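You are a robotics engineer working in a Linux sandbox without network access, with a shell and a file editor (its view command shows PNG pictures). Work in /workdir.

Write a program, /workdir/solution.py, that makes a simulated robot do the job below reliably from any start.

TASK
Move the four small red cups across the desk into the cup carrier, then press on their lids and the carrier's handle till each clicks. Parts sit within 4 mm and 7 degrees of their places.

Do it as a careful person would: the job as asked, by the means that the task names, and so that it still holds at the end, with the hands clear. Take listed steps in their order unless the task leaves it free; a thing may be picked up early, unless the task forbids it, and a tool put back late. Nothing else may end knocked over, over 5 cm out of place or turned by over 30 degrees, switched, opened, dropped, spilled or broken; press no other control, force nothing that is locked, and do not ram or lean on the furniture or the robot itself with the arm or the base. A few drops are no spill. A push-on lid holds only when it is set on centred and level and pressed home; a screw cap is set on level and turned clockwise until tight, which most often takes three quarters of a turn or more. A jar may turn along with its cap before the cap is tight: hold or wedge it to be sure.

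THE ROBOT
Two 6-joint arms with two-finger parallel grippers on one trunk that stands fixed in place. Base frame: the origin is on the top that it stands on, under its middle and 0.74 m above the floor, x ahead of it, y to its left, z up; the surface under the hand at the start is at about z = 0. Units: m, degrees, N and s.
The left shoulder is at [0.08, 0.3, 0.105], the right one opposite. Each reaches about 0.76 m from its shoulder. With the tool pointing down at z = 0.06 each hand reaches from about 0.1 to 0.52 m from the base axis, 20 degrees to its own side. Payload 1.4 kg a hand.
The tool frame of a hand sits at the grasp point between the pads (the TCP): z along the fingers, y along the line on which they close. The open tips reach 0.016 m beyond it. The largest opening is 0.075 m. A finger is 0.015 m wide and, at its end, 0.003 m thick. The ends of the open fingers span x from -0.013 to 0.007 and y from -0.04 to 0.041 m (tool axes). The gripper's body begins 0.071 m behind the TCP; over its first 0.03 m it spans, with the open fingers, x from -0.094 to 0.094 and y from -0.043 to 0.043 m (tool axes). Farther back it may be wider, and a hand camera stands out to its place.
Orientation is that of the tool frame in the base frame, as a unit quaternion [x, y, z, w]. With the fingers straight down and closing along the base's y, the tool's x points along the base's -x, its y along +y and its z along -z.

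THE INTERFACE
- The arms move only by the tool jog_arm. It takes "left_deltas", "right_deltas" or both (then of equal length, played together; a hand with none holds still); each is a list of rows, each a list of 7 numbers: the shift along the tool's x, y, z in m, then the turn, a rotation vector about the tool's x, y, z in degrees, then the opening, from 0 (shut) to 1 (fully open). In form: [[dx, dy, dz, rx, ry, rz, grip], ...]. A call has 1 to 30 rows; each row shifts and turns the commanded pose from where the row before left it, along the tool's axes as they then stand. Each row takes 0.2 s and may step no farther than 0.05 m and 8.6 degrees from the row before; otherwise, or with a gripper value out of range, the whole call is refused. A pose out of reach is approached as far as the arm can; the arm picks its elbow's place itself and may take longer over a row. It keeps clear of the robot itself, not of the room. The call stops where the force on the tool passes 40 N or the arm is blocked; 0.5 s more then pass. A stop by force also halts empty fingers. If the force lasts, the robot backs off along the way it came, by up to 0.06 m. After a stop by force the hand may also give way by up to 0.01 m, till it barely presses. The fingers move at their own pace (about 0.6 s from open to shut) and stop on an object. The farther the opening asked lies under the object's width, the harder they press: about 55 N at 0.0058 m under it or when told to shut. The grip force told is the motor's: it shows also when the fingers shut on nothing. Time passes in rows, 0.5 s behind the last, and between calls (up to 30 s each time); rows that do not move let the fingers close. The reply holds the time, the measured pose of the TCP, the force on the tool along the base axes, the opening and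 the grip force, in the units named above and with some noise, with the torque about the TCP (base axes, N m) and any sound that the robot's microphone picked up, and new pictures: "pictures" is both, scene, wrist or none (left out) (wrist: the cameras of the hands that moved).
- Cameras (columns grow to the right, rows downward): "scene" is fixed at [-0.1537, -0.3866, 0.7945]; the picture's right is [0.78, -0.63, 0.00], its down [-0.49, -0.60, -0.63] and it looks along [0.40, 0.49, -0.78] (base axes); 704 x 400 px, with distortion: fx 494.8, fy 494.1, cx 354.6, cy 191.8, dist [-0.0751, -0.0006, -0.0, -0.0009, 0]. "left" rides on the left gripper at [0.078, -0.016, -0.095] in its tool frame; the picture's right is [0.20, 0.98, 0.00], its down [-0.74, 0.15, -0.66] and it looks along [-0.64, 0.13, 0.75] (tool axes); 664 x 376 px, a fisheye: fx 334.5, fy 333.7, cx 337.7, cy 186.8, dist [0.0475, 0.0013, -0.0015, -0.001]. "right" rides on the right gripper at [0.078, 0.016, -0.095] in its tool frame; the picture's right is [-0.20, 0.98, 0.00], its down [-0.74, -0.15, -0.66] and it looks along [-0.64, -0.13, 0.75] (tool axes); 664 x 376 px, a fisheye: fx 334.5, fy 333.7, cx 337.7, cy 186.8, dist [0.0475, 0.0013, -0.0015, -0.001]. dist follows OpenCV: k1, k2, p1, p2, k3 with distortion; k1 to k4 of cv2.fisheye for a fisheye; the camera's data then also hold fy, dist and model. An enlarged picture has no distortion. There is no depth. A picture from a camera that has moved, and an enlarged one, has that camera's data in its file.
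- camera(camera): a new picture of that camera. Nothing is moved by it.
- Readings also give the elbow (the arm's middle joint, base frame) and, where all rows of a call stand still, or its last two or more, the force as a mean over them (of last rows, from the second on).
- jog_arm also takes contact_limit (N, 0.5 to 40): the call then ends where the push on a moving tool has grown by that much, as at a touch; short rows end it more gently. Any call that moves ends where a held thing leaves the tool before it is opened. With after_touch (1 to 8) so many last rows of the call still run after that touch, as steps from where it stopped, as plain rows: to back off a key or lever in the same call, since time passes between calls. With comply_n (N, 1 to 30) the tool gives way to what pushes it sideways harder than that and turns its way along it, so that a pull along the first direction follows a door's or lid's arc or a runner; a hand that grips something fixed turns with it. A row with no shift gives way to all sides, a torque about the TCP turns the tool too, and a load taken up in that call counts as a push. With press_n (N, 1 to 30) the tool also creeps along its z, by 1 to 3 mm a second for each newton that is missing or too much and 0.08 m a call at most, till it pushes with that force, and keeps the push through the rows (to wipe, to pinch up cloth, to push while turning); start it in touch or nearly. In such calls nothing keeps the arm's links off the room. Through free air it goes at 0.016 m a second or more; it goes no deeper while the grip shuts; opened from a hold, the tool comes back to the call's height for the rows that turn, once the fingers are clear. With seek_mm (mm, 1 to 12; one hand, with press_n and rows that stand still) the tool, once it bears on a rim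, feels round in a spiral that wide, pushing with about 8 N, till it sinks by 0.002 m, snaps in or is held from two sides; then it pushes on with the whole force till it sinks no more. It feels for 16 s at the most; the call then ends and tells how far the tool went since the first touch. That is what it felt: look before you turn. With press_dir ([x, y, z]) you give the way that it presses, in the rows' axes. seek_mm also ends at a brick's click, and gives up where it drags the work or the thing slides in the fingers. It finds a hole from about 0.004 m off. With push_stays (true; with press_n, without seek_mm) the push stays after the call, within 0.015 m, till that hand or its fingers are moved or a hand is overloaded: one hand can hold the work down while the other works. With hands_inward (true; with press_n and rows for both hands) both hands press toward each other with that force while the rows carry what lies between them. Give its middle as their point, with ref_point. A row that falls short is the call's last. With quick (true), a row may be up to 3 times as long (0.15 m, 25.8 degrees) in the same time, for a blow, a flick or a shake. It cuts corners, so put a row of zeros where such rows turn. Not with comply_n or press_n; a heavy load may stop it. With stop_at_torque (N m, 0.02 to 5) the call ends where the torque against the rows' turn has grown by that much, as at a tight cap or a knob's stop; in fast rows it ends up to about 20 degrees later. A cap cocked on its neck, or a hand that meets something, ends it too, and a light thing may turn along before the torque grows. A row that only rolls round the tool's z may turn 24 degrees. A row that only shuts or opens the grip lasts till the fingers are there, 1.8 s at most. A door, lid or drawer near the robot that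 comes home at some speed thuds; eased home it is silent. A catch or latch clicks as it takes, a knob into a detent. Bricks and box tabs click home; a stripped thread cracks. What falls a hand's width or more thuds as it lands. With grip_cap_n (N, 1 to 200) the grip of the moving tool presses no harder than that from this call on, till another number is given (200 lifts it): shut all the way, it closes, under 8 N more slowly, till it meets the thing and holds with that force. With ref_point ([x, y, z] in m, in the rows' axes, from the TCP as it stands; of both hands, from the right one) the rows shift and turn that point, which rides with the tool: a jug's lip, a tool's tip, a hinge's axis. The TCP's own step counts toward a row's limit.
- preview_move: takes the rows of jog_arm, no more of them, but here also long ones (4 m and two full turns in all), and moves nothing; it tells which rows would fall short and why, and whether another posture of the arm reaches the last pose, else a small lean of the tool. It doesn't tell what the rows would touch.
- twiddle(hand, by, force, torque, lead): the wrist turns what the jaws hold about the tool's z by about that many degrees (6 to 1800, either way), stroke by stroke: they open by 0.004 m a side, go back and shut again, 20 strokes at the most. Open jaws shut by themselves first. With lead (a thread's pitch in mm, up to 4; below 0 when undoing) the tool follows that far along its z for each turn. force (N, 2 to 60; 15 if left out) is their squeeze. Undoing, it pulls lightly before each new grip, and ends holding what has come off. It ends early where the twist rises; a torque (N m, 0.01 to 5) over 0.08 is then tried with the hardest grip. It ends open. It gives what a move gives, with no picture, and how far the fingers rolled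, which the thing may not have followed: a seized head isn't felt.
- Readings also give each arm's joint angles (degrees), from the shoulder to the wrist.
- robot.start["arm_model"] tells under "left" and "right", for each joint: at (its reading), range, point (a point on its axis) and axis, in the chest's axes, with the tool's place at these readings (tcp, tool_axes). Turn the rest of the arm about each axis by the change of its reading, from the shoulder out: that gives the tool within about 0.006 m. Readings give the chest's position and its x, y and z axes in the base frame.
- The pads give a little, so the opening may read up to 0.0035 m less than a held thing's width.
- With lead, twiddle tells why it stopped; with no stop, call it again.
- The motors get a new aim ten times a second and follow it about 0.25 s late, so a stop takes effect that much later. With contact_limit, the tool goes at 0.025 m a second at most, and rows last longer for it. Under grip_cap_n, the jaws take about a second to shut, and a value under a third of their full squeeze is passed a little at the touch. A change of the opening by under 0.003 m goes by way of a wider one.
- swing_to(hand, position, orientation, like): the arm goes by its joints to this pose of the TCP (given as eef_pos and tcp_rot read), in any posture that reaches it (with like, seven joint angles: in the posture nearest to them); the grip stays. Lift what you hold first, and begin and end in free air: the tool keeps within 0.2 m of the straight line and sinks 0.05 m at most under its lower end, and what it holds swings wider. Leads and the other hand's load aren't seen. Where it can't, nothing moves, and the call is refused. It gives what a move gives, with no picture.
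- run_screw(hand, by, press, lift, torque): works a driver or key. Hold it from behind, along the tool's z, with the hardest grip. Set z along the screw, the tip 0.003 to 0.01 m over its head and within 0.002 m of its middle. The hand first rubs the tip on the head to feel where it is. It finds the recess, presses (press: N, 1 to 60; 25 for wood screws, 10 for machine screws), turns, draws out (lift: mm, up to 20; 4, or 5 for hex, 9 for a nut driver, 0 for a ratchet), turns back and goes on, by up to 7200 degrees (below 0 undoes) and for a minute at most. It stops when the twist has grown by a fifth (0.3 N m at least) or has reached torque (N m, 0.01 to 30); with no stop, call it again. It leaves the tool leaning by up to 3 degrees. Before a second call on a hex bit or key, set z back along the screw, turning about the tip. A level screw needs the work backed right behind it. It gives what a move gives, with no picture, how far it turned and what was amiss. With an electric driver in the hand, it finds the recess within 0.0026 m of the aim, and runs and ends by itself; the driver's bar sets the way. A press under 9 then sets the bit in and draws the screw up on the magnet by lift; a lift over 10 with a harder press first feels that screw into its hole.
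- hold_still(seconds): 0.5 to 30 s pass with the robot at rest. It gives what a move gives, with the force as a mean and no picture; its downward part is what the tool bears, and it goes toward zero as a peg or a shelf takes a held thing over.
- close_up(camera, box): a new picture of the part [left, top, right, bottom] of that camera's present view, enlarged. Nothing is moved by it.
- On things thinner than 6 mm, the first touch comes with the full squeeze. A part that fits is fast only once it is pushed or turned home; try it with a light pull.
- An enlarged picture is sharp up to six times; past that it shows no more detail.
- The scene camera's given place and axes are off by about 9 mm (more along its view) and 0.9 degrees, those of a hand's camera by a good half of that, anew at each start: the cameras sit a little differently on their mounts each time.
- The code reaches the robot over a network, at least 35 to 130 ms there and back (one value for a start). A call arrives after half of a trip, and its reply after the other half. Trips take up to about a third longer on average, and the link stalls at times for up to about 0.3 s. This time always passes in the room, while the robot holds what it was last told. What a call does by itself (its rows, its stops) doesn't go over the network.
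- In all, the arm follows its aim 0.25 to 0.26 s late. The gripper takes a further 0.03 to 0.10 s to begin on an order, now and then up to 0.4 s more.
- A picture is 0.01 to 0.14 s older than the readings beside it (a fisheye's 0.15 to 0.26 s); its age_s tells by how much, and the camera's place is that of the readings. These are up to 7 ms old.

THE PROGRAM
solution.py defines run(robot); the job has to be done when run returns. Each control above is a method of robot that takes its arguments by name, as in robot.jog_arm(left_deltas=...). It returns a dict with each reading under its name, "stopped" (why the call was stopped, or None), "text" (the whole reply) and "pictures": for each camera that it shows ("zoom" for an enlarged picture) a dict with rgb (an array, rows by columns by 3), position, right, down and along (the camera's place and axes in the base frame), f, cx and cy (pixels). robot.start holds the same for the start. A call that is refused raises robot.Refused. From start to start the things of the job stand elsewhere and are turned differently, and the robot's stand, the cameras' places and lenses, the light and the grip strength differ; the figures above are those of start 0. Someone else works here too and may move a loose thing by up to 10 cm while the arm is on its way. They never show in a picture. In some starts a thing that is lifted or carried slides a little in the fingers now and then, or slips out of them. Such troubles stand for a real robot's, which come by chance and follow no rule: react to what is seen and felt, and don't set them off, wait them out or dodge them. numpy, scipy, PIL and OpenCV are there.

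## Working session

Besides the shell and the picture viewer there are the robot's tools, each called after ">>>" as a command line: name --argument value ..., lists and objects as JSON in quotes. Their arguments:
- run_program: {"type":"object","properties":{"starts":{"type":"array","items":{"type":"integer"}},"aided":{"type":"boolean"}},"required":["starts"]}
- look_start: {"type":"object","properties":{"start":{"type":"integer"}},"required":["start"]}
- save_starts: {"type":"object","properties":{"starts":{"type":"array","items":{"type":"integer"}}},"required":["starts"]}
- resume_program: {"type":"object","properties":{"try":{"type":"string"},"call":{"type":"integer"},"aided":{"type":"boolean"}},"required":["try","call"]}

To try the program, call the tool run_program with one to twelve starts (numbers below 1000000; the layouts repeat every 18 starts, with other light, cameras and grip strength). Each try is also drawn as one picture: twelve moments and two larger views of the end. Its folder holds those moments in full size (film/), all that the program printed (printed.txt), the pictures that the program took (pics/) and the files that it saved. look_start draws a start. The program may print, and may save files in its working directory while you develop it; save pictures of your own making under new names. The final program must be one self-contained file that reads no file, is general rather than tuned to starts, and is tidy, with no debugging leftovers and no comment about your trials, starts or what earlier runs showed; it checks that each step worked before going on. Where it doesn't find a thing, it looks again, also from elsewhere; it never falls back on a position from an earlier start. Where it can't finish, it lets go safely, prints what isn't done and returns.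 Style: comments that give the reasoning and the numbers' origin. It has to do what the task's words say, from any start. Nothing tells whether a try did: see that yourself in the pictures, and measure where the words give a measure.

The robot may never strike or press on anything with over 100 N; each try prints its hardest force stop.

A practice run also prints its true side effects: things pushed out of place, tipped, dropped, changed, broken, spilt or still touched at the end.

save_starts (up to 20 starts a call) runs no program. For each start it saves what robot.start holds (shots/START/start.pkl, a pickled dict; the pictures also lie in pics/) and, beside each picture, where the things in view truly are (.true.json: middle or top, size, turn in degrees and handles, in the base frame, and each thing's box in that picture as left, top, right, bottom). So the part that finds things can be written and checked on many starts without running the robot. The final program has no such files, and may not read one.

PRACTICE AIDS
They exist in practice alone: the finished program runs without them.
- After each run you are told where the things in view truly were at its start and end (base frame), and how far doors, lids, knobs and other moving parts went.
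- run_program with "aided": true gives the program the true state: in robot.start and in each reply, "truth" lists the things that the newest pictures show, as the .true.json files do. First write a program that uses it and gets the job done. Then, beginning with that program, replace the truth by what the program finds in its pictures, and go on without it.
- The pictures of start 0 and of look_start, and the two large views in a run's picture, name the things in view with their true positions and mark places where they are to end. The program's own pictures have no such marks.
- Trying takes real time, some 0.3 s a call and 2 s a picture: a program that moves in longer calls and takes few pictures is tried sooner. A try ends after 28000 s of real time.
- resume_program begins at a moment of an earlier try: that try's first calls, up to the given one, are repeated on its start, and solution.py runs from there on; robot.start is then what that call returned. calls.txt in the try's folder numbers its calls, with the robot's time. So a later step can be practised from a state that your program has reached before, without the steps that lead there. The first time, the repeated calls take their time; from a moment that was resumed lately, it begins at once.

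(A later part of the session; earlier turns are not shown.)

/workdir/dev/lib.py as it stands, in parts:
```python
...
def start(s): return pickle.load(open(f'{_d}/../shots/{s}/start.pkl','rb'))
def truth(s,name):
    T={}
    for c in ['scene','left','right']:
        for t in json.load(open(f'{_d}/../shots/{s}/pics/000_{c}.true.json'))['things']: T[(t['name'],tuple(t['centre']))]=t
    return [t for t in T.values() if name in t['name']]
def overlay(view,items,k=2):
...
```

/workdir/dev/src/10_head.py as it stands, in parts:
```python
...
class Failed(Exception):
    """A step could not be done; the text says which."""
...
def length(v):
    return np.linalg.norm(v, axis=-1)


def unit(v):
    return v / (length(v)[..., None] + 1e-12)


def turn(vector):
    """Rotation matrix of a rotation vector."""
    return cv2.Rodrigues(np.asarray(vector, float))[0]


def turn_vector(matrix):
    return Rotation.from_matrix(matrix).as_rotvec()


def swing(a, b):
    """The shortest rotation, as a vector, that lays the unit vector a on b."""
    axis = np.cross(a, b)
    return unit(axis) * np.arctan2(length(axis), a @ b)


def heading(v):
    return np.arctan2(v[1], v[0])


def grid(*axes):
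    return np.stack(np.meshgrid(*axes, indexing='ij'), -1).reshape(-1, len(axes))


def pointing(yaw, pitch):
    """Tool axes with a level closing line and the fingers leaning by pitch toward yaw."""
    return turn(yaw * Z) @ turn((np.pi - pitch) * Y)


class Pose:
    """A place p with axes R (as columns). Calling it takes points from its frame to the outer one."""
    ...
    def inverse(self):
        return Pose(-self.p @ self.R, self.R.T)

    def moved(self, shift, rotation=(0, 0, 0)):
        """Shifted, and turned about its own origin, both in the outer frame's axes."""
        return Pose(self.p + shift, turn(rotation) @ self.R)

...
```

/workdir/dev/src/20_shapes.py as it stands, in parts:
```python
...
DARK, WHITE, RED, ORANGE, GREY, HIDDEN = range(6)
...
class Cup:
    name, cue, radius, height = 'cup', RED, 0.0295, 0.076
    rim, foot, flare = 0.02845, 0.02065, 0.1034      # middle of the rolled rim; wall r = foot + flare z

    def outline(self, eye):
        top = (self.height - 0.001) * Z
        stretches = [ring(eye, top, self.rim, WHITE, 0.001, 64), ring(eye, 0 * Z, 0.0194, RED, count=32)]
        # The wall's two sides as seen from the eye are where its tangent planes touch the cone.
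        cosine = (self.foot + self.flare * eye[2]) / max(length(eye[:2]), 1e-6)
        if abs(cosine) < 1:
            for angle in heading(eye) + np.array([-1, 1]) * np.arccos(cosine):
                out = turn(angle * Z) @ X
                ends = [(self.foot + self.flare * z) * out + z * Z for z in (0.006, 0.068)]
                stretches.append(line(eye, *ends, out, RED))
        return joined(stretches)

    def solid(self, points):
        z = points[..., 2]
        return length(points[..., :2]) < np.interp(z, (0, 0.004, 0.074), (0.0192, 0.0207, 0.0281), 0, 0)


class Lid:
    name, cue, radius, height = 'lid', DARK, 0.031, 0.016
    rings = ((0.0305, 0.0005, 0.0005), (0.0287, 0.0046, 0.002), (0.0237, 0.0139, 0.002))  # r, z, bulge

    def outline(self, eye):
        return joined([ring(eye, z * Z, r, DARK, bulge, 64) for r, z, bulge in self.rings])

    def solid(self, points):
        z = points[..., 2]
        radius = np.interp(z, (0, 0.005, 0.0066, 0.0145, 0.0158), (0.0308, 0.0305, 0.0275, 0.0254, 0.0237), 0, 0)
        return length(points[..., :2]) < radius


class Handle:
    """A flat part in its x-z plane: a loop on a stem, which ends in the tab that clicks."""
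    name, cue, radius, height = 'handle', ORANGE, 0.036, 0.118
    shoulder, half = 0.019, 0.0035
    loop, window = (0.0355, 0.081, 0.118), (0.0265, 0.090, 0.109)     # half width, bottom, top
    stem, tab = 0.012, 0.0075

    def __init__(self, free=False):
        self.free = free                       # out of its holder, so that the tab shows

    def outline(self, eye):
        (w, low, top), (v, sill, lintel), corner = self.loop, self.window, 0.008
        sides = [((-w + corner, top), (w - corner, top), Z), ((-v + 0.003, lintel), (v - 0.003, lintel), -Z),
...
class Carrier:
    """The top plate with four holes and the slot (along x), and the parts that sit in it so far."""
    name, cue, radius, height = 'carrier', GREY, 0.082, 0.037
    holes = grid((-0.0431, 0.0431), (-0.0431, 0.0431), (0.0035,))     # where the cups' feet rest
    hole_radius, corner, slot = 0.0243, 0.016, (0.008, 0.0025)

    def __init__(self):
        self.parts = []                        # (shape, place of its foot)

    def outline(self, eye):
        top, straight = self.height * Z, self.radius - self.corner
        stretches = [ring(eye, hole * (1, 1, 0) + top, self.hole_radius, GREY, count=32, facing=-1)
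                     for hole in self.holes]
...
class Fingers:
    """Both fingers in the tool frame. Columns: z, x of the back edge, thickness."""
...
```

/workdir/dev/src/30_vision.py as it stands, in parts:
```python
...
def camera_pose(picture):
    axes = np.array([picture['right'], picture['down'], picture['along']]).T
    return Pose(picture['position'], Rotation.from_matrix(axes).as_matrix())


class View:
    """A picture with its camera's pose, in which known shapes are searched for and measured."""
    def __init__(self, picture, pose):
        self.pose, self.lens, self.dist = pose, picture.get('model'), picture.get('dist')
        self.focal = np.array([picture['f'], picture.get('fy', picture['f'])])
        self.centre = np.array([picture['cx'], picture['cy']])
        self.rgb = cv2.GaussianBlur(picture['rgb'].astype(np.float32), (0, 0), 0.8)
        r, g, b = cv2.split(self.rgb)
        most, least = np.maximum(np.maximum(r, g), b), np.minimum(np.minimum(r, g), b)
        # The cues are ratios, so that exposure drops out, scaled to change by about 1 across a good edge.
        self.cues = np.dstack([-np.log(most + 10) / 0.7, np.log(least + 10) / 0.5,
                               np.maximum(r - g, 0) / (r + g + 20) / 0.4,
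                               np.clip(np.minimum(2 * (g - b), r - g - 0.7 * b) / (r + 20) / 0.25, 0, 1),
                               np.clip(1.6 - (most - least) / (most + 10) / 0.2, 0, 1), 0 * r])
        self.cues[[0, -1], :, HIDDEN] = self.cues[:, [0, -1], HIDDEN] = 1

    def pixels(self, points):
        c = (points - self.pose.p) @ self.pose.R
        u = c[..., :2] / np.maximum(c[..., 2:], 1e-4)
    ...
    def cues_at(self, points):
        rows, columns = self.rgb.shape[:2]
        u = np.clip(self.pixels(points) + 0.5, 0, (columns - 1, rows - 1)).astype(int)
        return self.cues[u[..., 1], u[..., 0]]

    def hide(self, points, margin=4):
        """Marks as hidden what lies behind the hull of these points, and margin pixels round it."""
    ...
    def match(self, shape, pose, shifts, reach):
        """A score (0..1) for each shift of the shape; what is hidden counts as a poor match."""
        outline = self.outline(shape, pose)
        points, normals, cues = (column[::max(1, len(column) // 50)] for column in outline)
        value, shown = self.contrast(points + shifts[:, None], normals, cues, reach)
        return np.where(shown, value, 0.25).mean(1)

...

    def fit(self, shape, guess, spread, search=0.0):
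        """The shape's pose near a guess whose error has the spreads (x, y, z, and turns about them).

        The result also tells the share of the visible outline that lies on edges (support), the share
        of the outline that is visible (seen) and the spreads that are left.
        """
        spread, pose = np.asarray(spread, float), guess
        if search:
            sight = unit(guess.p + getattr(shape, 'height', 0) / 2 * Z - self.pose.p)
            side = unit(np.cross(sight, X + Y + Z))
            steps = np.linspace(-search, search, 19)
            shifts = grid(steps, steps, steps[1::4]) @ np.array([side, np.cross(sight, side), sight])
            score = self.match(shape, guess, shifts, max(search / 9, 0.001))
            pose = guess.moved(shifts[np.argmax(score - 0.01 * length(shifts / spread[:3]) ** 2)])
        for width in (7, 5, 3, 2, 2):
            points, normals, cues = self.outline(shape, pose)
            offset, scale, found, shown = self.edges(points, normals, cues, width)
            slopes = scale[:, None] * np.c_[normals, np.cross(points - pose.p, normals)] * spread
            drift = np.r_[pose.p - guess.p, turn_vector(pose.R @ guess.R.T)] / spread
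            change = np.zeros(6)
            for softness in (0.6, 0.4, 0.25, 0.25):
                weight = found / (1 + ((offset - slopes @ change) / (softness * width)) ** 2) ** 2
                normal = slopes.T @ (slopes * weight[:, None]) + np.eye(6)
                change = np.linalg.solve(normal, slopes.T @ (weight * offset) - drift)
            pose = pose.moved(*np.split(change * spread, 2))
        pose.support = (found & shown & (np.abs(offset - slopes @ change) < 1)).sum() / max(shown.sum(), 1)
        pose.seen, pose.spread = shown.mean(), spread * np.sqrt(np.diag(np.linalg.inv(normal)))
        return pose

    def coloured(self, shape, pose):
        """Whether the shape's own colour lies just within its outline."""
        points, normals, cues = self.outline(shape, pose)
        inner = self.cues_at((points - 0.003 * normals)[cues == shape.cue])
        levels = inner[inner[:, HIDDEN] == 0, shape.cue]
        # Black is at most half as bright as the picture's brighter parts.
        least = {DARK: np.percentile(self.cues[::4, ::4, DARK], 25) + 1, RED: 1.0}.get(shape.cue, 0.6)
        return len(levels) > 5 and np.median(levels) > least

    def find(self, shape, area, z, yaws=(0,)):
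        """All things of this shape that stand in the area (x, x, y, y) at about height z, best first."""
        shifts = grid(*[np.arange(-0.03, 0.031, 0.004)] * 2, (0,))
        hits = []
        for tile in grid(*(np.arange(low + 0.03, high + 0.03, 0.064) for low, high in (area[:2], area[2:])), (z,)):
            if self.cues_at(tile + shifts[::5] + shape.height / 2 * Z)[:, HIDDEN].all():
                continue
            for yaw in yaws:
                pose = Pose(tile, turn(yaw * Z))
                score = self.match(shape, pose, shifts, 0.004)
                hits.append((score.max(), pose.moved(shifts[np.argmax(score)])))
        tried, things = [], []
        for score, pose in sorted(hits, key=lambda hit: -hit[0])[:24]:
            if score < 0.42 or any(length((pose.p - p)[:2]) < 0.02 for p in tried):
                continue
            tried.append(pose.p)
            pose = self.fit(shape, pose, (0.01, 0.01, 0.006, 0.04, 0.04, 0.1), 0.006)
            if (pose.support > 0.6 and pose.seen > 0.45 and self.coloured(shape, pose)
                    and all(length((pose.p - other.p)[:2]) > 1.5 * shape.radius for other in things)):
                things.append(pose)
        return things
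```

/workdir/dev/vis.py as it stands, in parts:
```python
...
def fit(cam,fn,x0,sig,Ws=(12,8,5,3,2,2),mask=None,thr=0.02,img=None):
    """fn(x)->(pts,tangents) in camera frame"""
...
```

View /workdir/dev/a.png

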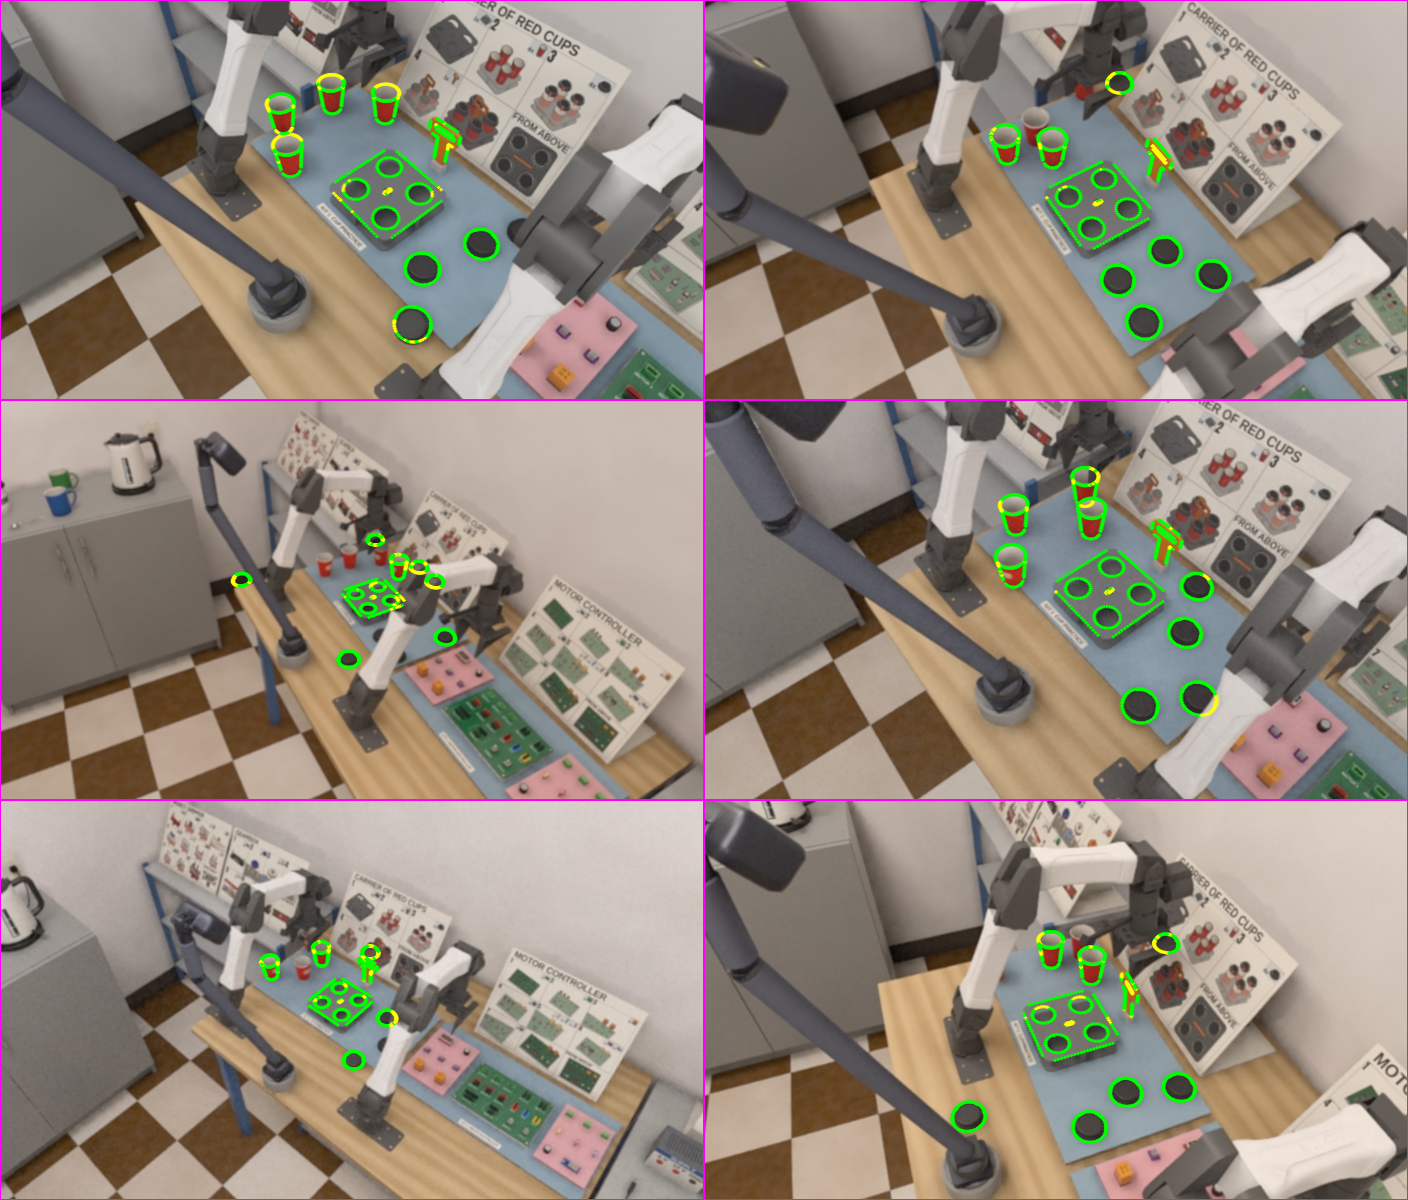

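```bash
cd /workdir/dev; cat > t2.py <<'EOF'
from lib import *
for s in (1,6,7,9,11,12,15,17):
    d=start(s); pic=d['pictures']['scene']; v=View(pic,camera_pose(pic)); o=f'{s}:'
    for t in truth(s,'red cup'):
        p=Pose([*t['centre'][:2],MAT]); sh=grid(*[np.arange(-0.04, 0.041, 0.004)] * 2, (0,)); m=v.match(CUP,p,sh,0.004); p=p.moved(sh[m.argmax()])
        p=v.fit(CUP,p,(0.01, 0.01, 0.006, 0.04, 0.04, 0.1), 0.006); P,N,C=v.outline(CUP,p); L=v.cues_at((P-0.003*N)[C==RED])[:,RED]
        o+=f' | m{m.max():.2f} s{p.support:.2f} L{np.median(L):.2f}'
    print(o)
EOF
python3 t2.py
```

```text
1: | m0.27 s0.32 L0.42 | m0.53 s0.79 L0.56 | m0.73 s0.85 L1.30 | m0.81 s0.94 L1.26
6: | m0.46 s0.40 L0.37 | m0.88 s0.82 L1.31 | m0.56 s0.73 L0.71 | m0.75 s0.79 L1.24
7: | m0.75 s0.95 L0.98 | m0.71 s0.82 L1.01 | m0.65 s0.84 L0.98 | m0.52 s0.64 L0.90
9: | m0.50 s0.48 L0.51 | m0.83 s0.90 L1.20 | m0.64 s0.69 L1.05 | m0.80 s0.95 L1.22
11: | m0.31 s0.28 L0.27 | m0.60 s0.91 L0.73 | m0.63 s0.90 L0.98 | m0.55 s0.87 L0.95
12: | m0.34 s0.33 L0.28 | m0.76 s0.86 L1.03 | m0.71 s0.86 L1.03 | m0.60 s0.88 L0.85
15: | m0.72 s0.76 L0.97 | m0.57 s0.74 L0.97 | m0.65 s0.81 L1.03 | m0.73 s0.93 L1.06
17: | m0.38 s0.37 L0.15 | m0.73 s0.78 L1.30 | m0.61 s0.75 L1.24 | m0.51 s0.73 L0.86
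```

```bash
cd /workdir/dev/src
python3 - <<'EOF'
import re
s=open('30_vision.py').read()
s=s.replace('''        least = {DARK: np.percentile(self.cues[::4, ::4, DARK], 25) + 1, RED: 1.0}.get(shape.cue, 0.6)
        return len(levels) > 5 and np.median(levels) > least''','''        least = {DARK: np.percentile(self.cues[::4, ::4, DARK], 25) + 1, RED: 0.8}.get(shape.cue, 0.6)
        return len(levels) > 5 and np.percentile(levels, 75) > least''')
s=s.replace('''    def fit(self, shape, guess, spread, search=0.0):
        """The shape's pose near a guess whose error has the spreads (x, y, z, and turns about them).
''','''    def fit(self, shape, guess, spread, search=0.0, axes=np.eye(3)):
        """The shape's pose near a guess whose error has the spreads (along the axes, and about them).
''')
s=s.replace('length(shifts / spread[:3])','length(shifts @ axes / spread[:3])')
s=s.replace("np.c_[normals, np.cross(points - pose.p, normals)] * spread","np.c_[normals @ axes, np.cross(points - pose.p, normals) @ axes] * spread")
s=s.replace("np.r_[pose.p - guess.p, turn_vector(pose.R @ guess.R.T)] / spread","np.r_[(pose.p - guess.p) @ axes, turn_vector(pose.R @ guess.R.T) @ axes] / spread")
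s=s.replace("pose = pose.moved(*np.split(change * spread, 2))","pose = pose.moved(*(change * spread).reshape(2, 3) @ axes.T)")
s=s.replace('''            if self.cues_at(tile + shifts[::5] + shape.height / 2 * Z)[:, HIDDEN].all():
                continue
''','''            cues = self.cues_at(tile + shifts + 0.6 * shape.height * Z)
            if not (cues[cues[:, HIDDEN] == 0, shape.cue] > self.least[shape.cue]).any():
                continue
''')
s=s.replace('''        # Black is at most half as bright as the picture's brighter parts.
        least = {DARK: np.percentile(self.cues[::4, ::4, DARK], 25) + 1, RED: 0.8}.get(shape.cue, 0.6)
        return len(levels) > 5 and np.percentile(levels, 75) > least''','''        return len(levels) > 5 and np.percentile(levels, 75) > self.least[shape.cue]''')
s=s.replace('''self.cues[:, [0, -1], HIDDEN] = 1
''','''self.cues[:, [0, -1], HIDDEN] = 1
        # The level from which a cue counts as that colour; black is half as bright as the brighter parts.
        self.least = {DARK: np.percentile(self.cues[::4, ::4, DARK], 25) + 1, RED: 0.8, ORANGE: 0.6, GREY: 0.6}
''')
s=s.replace("pose = self.fit(shape, pose, (0.01, 0.01, 0.006, 0.04, 0.04, 0.1), 0.006)\n            if (pose.support > 0.6 and","pose = self.fit(shape, pose, (0.01, 0.01, 0.008, shape.lean, shape.lean, 0.1), 0.008)\n            if (pose.support > shape.support and")
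open('30_vision.py','w').write(s)
s=open('20_shapes.py').read()
s=s.replace("0.0295, 0.076\n","0.0295, 0.076\n    lean, support = 0.04, 0.6\n")
s=s.replace("DARK, 0.031, 0.016\n","DARK, 0.031, 0.016\n    lean, support = 0.15, 0.78                       # it may lie aslant on the mat's edge\n")
s=s.replace("0.036, 0.118\n","0.036, 0.118\n    lean, support = 0.05, 0.55\n")
s=s.replace("0.082, 0.037\n","0.082, 0.037\n    lean, support = 0.05, 0.6\n")
open('20_shapes.py','w').write(s)
EOF
cat > 40_arm.py <<'EOF'
# ----------------------------------------------------------------------------------------- arm

class Arm:
    """One arm with its hand and camera. Its poses are the readings, corrected by what the camera saw."""
    joints = [0, 1, 3, 4, 5, 6]                # the third joint of the readings does not move
    # Friction lets each joint trail its command by this much, so the command is sent that far ahead.
    slack = np.array([0.3, 0.9, 0.85, 0.7, 0.3, 0.5]) * DEG
    opening = 0.075

    def __init__(self, robot, side):
        self.robot, self.side = robot, side
        model, chest = robot.start['arm_model'][side], np.array(robot.start['chest position'])
        self.zero, self.limits = (np.radians(np.array(model[key])[self.joints]) for key in ('at', 'range'))
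        self.pivots = np.array(model['point'])[self.joints] + chest
        self.axes = unit(np.array(model['axis'])[self.joints])
        self.tool = Pose(model['tcp'] + chest, Rotation.from_matrix(np.array(model['tool_axes']).T).as_matrix())
        self.base = self.pivots[0] * (1, 1, 0)
        self.lead = np.zeros(6)                # command less reading, for each joint
        self.bend = np.zeros(3)                # truth less reading, for the three wrist joints
        self.offset = np.zeros(3)              # truth less reading, for the tool's place
        self.grip, self.load, self.held, self.clicks = 1.0, None, None, 0
        self.read(robot.start)
        self.mount = self.reading.inverse() @ camera_pose(robot.start['pictures'][side])

    # Kinematics.

    def chain(self, angles):
        """The tool's pose at these joint angles, and its Jacobian."""
        frame, axes, pivots = Pose(), [], []
        for axis, pivot, angle in zip(self.axes, self.pivots, angles - self.zero):
            axes.append(frame.R @ axis)
            pivots.append(frame(pivot))
            rotation = turn(axis * angle)
            frame = frame @ Pose(pivot - rotation @ pivot, rotation)
        tool = frame @ self.tool
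        return tool, np.vstack([np.cross(axes, tool.p - pivots).T, np.transpose(axes)])

    def solve(self, pose, angles=None, margin=2.5 * DEG):
        """Joint angles that bring the tool to this pose, or None if it is out of reach."""
        angles = self.zero if angles is None else angles
        for _ in range(25):
            tool, jacobian = self.chain(angles)
            tool = self.corrected(tool, jacobian)
            error = np.r_[pose.p - tool.p, turn_vector(pose.R @ tool.R.T)]
            if length(error) < 3e-5:
                within = (angles > self.limits[:, 0] + margin) & (angles < self.limits[:, 1] - margin)
                return angles if within.all() and 20 * DEG < angles[2] < 150 * DEG else None
            step = np.linalg.solve(jacobian.T @ jacobian + 1e-5 * np.eye(6), jacobian.T @ error)
            angles = angles + step / max(1, np.abs(step).max() / 0.4)
        return None

    def corrected(self, tool, jacobian, way=1):
        return tool.moved(way * self.offset, way * jacobian[3:, 3:] @ self.bend)

    def bearing(self, point):
        return heading(point - self.base)

    def reachable(self, pose, angles=None):
        """The pose, with the fingers leaning outward as far as the wrist's limit asks, and its angles."""
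        axis = turn(self.bearing(pose.p) * Z) @ -Y
        for lean in np.arange(0, 45, 1.5) * DEG:
            leaning = pose.moved(0, lean * axis)
            solution = self.solve(leaning, angles)
            if solution is not None:
                return leaning, solution
        raise Failed(f'the {self.side} hand cannot reach {pose.p.round(3)}')

    def between(self, a, b, share):
        """A pose on the straight line; the hand turns with the arm, so that the wrist stays in range."""
        p = a.p + share * (b.p - a.p)
        first, last = (turn(-self.bearing(end.p) * Z) @ end.R for end in (a, b))
        return Pose(p, turn(self.bearing(p) * Z) @ turn(share * turn_vector(last @ first.T)) @ first)

    # Readings and pictures.

    def read(self, reply):
        def value(name):
            return np.array(reply[f'{self.side}_{name}'], float)
        self.reading = Pose(value('eef_pos'), Rotation.from_quat(value('tcp_rot')).as_matrix())
        self.angles = np.radians(value('joint angles')[self.joints])
        self.gap, self.force = float(value('finger_gap')), value('contact_force')
        self.jacobian = self.chain(self.angles)[1]
        self.clicks += 'click' in reply['text']
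        return reply

    @property
    def pose(self):
        return self.corrected(self.reading, self.jacobian)

    def snapshot(self):
        reply = self.read(self.robot.camera(camera=self.side))
        return reply['pictures'][self.side], self.reading, self.jacobian, self.gap

    def view(self, snapshot=None):
        """What the hand's camera sees, with the hand itself masked."""
        picture, reading, jacobian, gap = snapshot or self.snapshot()
        tool = self.corrected(reading, jacobian)
        view = View(picture, tool @ self.mount)
        for side in (-1, 1):
            corners = np.array(Fingers(gap).corners(side))
            for section in range(corners.shape[1] - 1):
                view.hide(tool(corners[:, section:section + 2].reshape(-1, 3)))
        view.hide(tool(grid((-0.094, -0.04, 0.007), np.linspace(-0.07, 0.07, 5), (-0.07, -0.05))))
        return view

    def calibrate(self, snapshots):
        """Finds how the camera really sits, from the open fingers in pictures with different backgrounds."""
        picture = dict(snapshots[0][0], rgb=np.max([snapshot[0]['rgb'] for snapshot in snapshots], 0))
        fingers = View(picture, self.mount).fit(Fingers(snapshots[0][3]), Pose(), [0.005] * 3 + [0.006] * 3, 0.013)
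        if fingers.support < 0.6:
            raise Failed(f'the {self.side} camera does not show its fingers')
        self.mount = fingers.inverse() @ self.mount

    def anchor(self, seen, place):
        """Corrects the readings so that a level thing, seen at that pose, is level and at this place."""
        before = self.pose
        self.bend += np.linalg.solve(self.jacobian[3:, 3:], swing(seen.R[:, 2], Z))
        seen = self.pose @ before.inverse() @ seen
        shift = np.where(np.isnan(place), 0, place - seen.p)
        self.offset += shift
        return seen.moved(shift)

    # Moves.

    def jog(self, rows, **options):
        """Plays rows of shift and turn; tells whether they ran to their end."""
        rows = [[*map(float, row), self.grip] for row in rows]
        for first in range(0, len(rows), 30):
            reply = self.read(self.robot.jog_arm(**{f'{self.side}_deltas': rows[first:first + 30]}, **options))
            if reply['stopped'] or 'out of reach' in reply['text']:
                self.lead = np.zeros(6)
                return False
        return True

    def move(self, *corners, step=0.03, **options):
        """Goes through these poses in straight lines, slowing at each; tells whether it got there."""
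        angles = moved_to = self.angles
        command = self.reading.moved(*(self.jacobian @ self.lead).reshape(2, 3))
        start, rows = self.pose, []
        # The model's angles differ a little from the read ones, so the path is taken from the model alone.
        solution = self.solve(start, angles, -5 * DEG)
        angles = moved_to = angles if solution is None else solution
        for corner in corners:
            corner = self.reachable(corner, angles)[0]
            size = max(length(corner.p - start.p) / step, length(turn_vector(corner.R @ start.R.T)) / (5 * DEG))
            count = int(np.ceil(1.3 * size + 0.5 * (size > 0.3) + 1e-6))
            for share in np.arange(1, count + 1) / count:
                share -= 0.5 * np.sin(2 * np.pi * share) / (2 * np.pi)
                pose, angles = self.reachable(self.between(start, corner, share), angles)
                moving = np.abs(angles - moved_to) > 0.05 * DEG
                self.lead = np.where(moving, np.sign(angles - moved_to) * self.slack, self.lead)
                moved_to = np.where(moving, angles, moved_to)
                jacobian = self.chain(angles)[1]
                aim = self.corrected(pose, jacobian, -1).moved(*(jacobian @ self.lead).reshape(2, 3))
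                # A row may step 0.05 m and 8.6 degrees at the most.
                parts = int(max(length(aim.p - command.p) / 0.048,
                                length(turn_vector(aim.R @ command.R.T)) / (8.3 * DEG))) + 1
                for left in range(parts, 0, -1):
                    change = command.inverse() @ aim
                    shift, rotation = change.p / left, turn_vector(change.R) / left
                    rows.append(np.r_[shift, rotation / DEG])
                    command = command @ Pose(shift, turn(rotation))
            start = corner
        return self.jog(rows + [np.zeros(6)], **options)

    def settle(self, pose, within=0.0007):
        """Goes to a pose nearby and makes up for what friction leaves."""
        pose = self.reachable(pose, self.angles)[0]
        for _ in range(3):
            if length(pose.p - self.pose.p) < within and length(turn_vector(pose.R @ self.pose.R.T)) < 0.4 * DEG:
                break
            if not self.move(pose, step=0.012):
                return False
        return True

    def fingers(self, gap, **options):
        self.grip = float(np.clip(gap / self.opening, 0, 1))
        self.jog([np.zeros(6)] * 3, **options)

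    def cloud(self, gap):
        """Points on the hand, its camera and its load, in the tool frame, for keeping clear of things."""
        fingers = np.array([Fingers(gap).corners(side) for side in (-1, 1)])
        angle = np.arange(8) * np.pi / 4
        around = np.c_[np.cos(angle), np.sin(angle), 0 * angle]
        points = [fingers.reshape(-1, 3), (fingers[:, :2] + fingers[:, 2:]).reshape(-1, 3) / 2,
                  grid(np.linspace(-0.094, 0.006, 6), np.linspace(-0.045, 0.045, 5), (-0.06,)),
                  self.mount.p + grid((-0.04, -0.01, 0.018), (-0.012, 0.012), (-0.005, 0.011))]
        # The wrist is a round body whose axis runs 0.044 m behind the fingers.
        points += [0.035 * around + (-0.044, 0, z) for z in (-0.08, -0.13, -0.18)]
        if self.load:
            points += [self.held(self.load.radius * around + z * Z) for z in np.linspace(0, self.load.height, 3)]
        return np.vstack(points)


EOF
cd ..; cat > t3.py <<'EOF'
from lib import *
class R: pass
r=R(); r.start=start(0); A=Arm(r,'left')
for z in (0.03,0.12,0.15,0.17,0.19,0.21):
    o=[]
    for pitch in (0,5,10,15,20,25,30):
        ok=[x for x in np.arange(0.04,0.7,0.01) if A.solve(Pose([0.06+x,0.3,z],pointing(0,pitch*DEG))) is not None]
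        o.append(f'{pitch}:{min(ok):.2f}-{max(ok):.2f}' if ok else f'{pitch}:none')
    print(z,*o)
print(np.degrees(A.solve(Pose([0.06+.5,0.3,.03],pointing(0,25*DEG)))),np.degrees(A.solve(Pose([0.06+.15,0.3,.1],pointing(0,10*DEG)))))
t=time.time(); A.reachable(Pose([0.5,0.3,0.17],pointing(0,0.1))); print(time.time()-t)
ims=[];E=[]
for s in range(18):
    d=start(s)
    for side in ('left','right'):
        r.start=d; A=Arm(r,side); v=View(d['pictures'][side],A.mount); F=Fingers(A.gap)
        f=v.fit(F,Pose(),[0.005] * 3 + [0.006] * 3, 0.013); E.append(np.r_[f.p*1e3,f.support*100,f.spread[:3]*1e3])
        if s in (3,6) :
            A.mount=f.inverse()@A.mount; v=A.view((d['pictures'][side],A.reading,A.jacobian,A.gap)); im=overlay(v,[],1); v.cues[...,HIDDEN]=0
            ims.append(np.hstack([im,overlay(v,[(F,A.pose)],1)]))
E=np.array(E); print(E[:,:4].T,E.mean(0),E.std(0)); cv2.imwrite('a.png',np.vstack(ims[1:3]))
EOF
python3 t3.py
```

```text
0.03 0:0.08-0.45 5:0.10-0.48 10:0.12-0.50 15:0.14-0.52 20:0.16-0.54 25:0.19-0.57 30:0.22-0.59
0.12 0:0.08-0.37 5:0.07-0.41 10:0.06-0.45 15:0.06-0.48 20:0.06-0.50 25:0.06-0.53 30:0.05-0.55
0.15 0:0.13-0.32 5:0.11-0.37 10:0.10-0.42 15:0.09-0.45 20:0.08-0.48 25:0.07-0.51 30:0.07-0.53
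0.17 0:none 5:0.15-0.33 10:0.13-0.39 15:0.11-0.43 20:0.10-0.47 25:0.08-0.50 30:0.08-0.52
0.19 0:none 5:none 10:0.17-0.35 15:0.14-0.40 20:0.12-0.45 25:0.10-0.48 30:0.09-0.51
0.21 0:none 5:none 10:none 15:0.18-0.36 20:0.14-0.42 25:0.12-0.46 30:0.11-0.49
[ 0.  39.9 73.3 41.8 90.   0. ] [  0.1 -27.2 130.   67.3  90.    0.1]
0.03493332862854004
[[  6.8  -0.8  -0.    2.    5.2  -1.2  -3.2   9.3   3.5  -3.9 -10.9   9.7  -2.4  -2.8   4.2  -0.8  -8.6   2.3  -6.8   2.1  -0.9   1.8  -3.1  -6.1   1.6  -2.8   0.8   2.5  -1.1   0.2   4.9   2.3
    3.6   7.8  -0.6  -0.8]
 [ -4.7   0.4 -11.7   0.9  -2.5  -0.3   6.6   0.8   2.2  -1.3  -0.2  -0.8   5.3  -1.   -0.4  -4.1  -0.1  -3.7  -2.1   0.1   2.4  -2.9   3.8  -0.2  -3.4   8.3  -0.   -1.2  -4.6  -0.1  -1.6   3.8
    0.6   4.9  -0.4   2.1]
 [ -9.9   4.6   1.5  -0.1  -7.3  -3.4  -6.2  -9.1  -7.3  -6.2  10.1  -6.7   2.1  -4.8   0.1  -8.4  -3.4 -11.5   6.   -0.8   2.7  -1.2  -2.9   3.5  -7.6  -6.8   0.   -4.1  -3.1  -4.6  -2.7  -9.
    1.3  -9.9  -7.7  -2.8]
 [ 79.6  98.1  96.3 100.   90.7  90.7  94.4  92.6  90.7  98.1  87.   98.1  92.6  98.1  88.9  90.7  81.5  90.7 100.   94.4  81.5  98.1  96.3  83.3  94.4  83.3  92.6  94.4  90.7  98.1  94.4  94.4
   68.5  92.6  96.3  94.4]] [ 0.4 -0.1 -3.2 91.9  0.2  0.2  0.5] [4.5 3.6 5.  6.6 0.  0.  0. ]
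```

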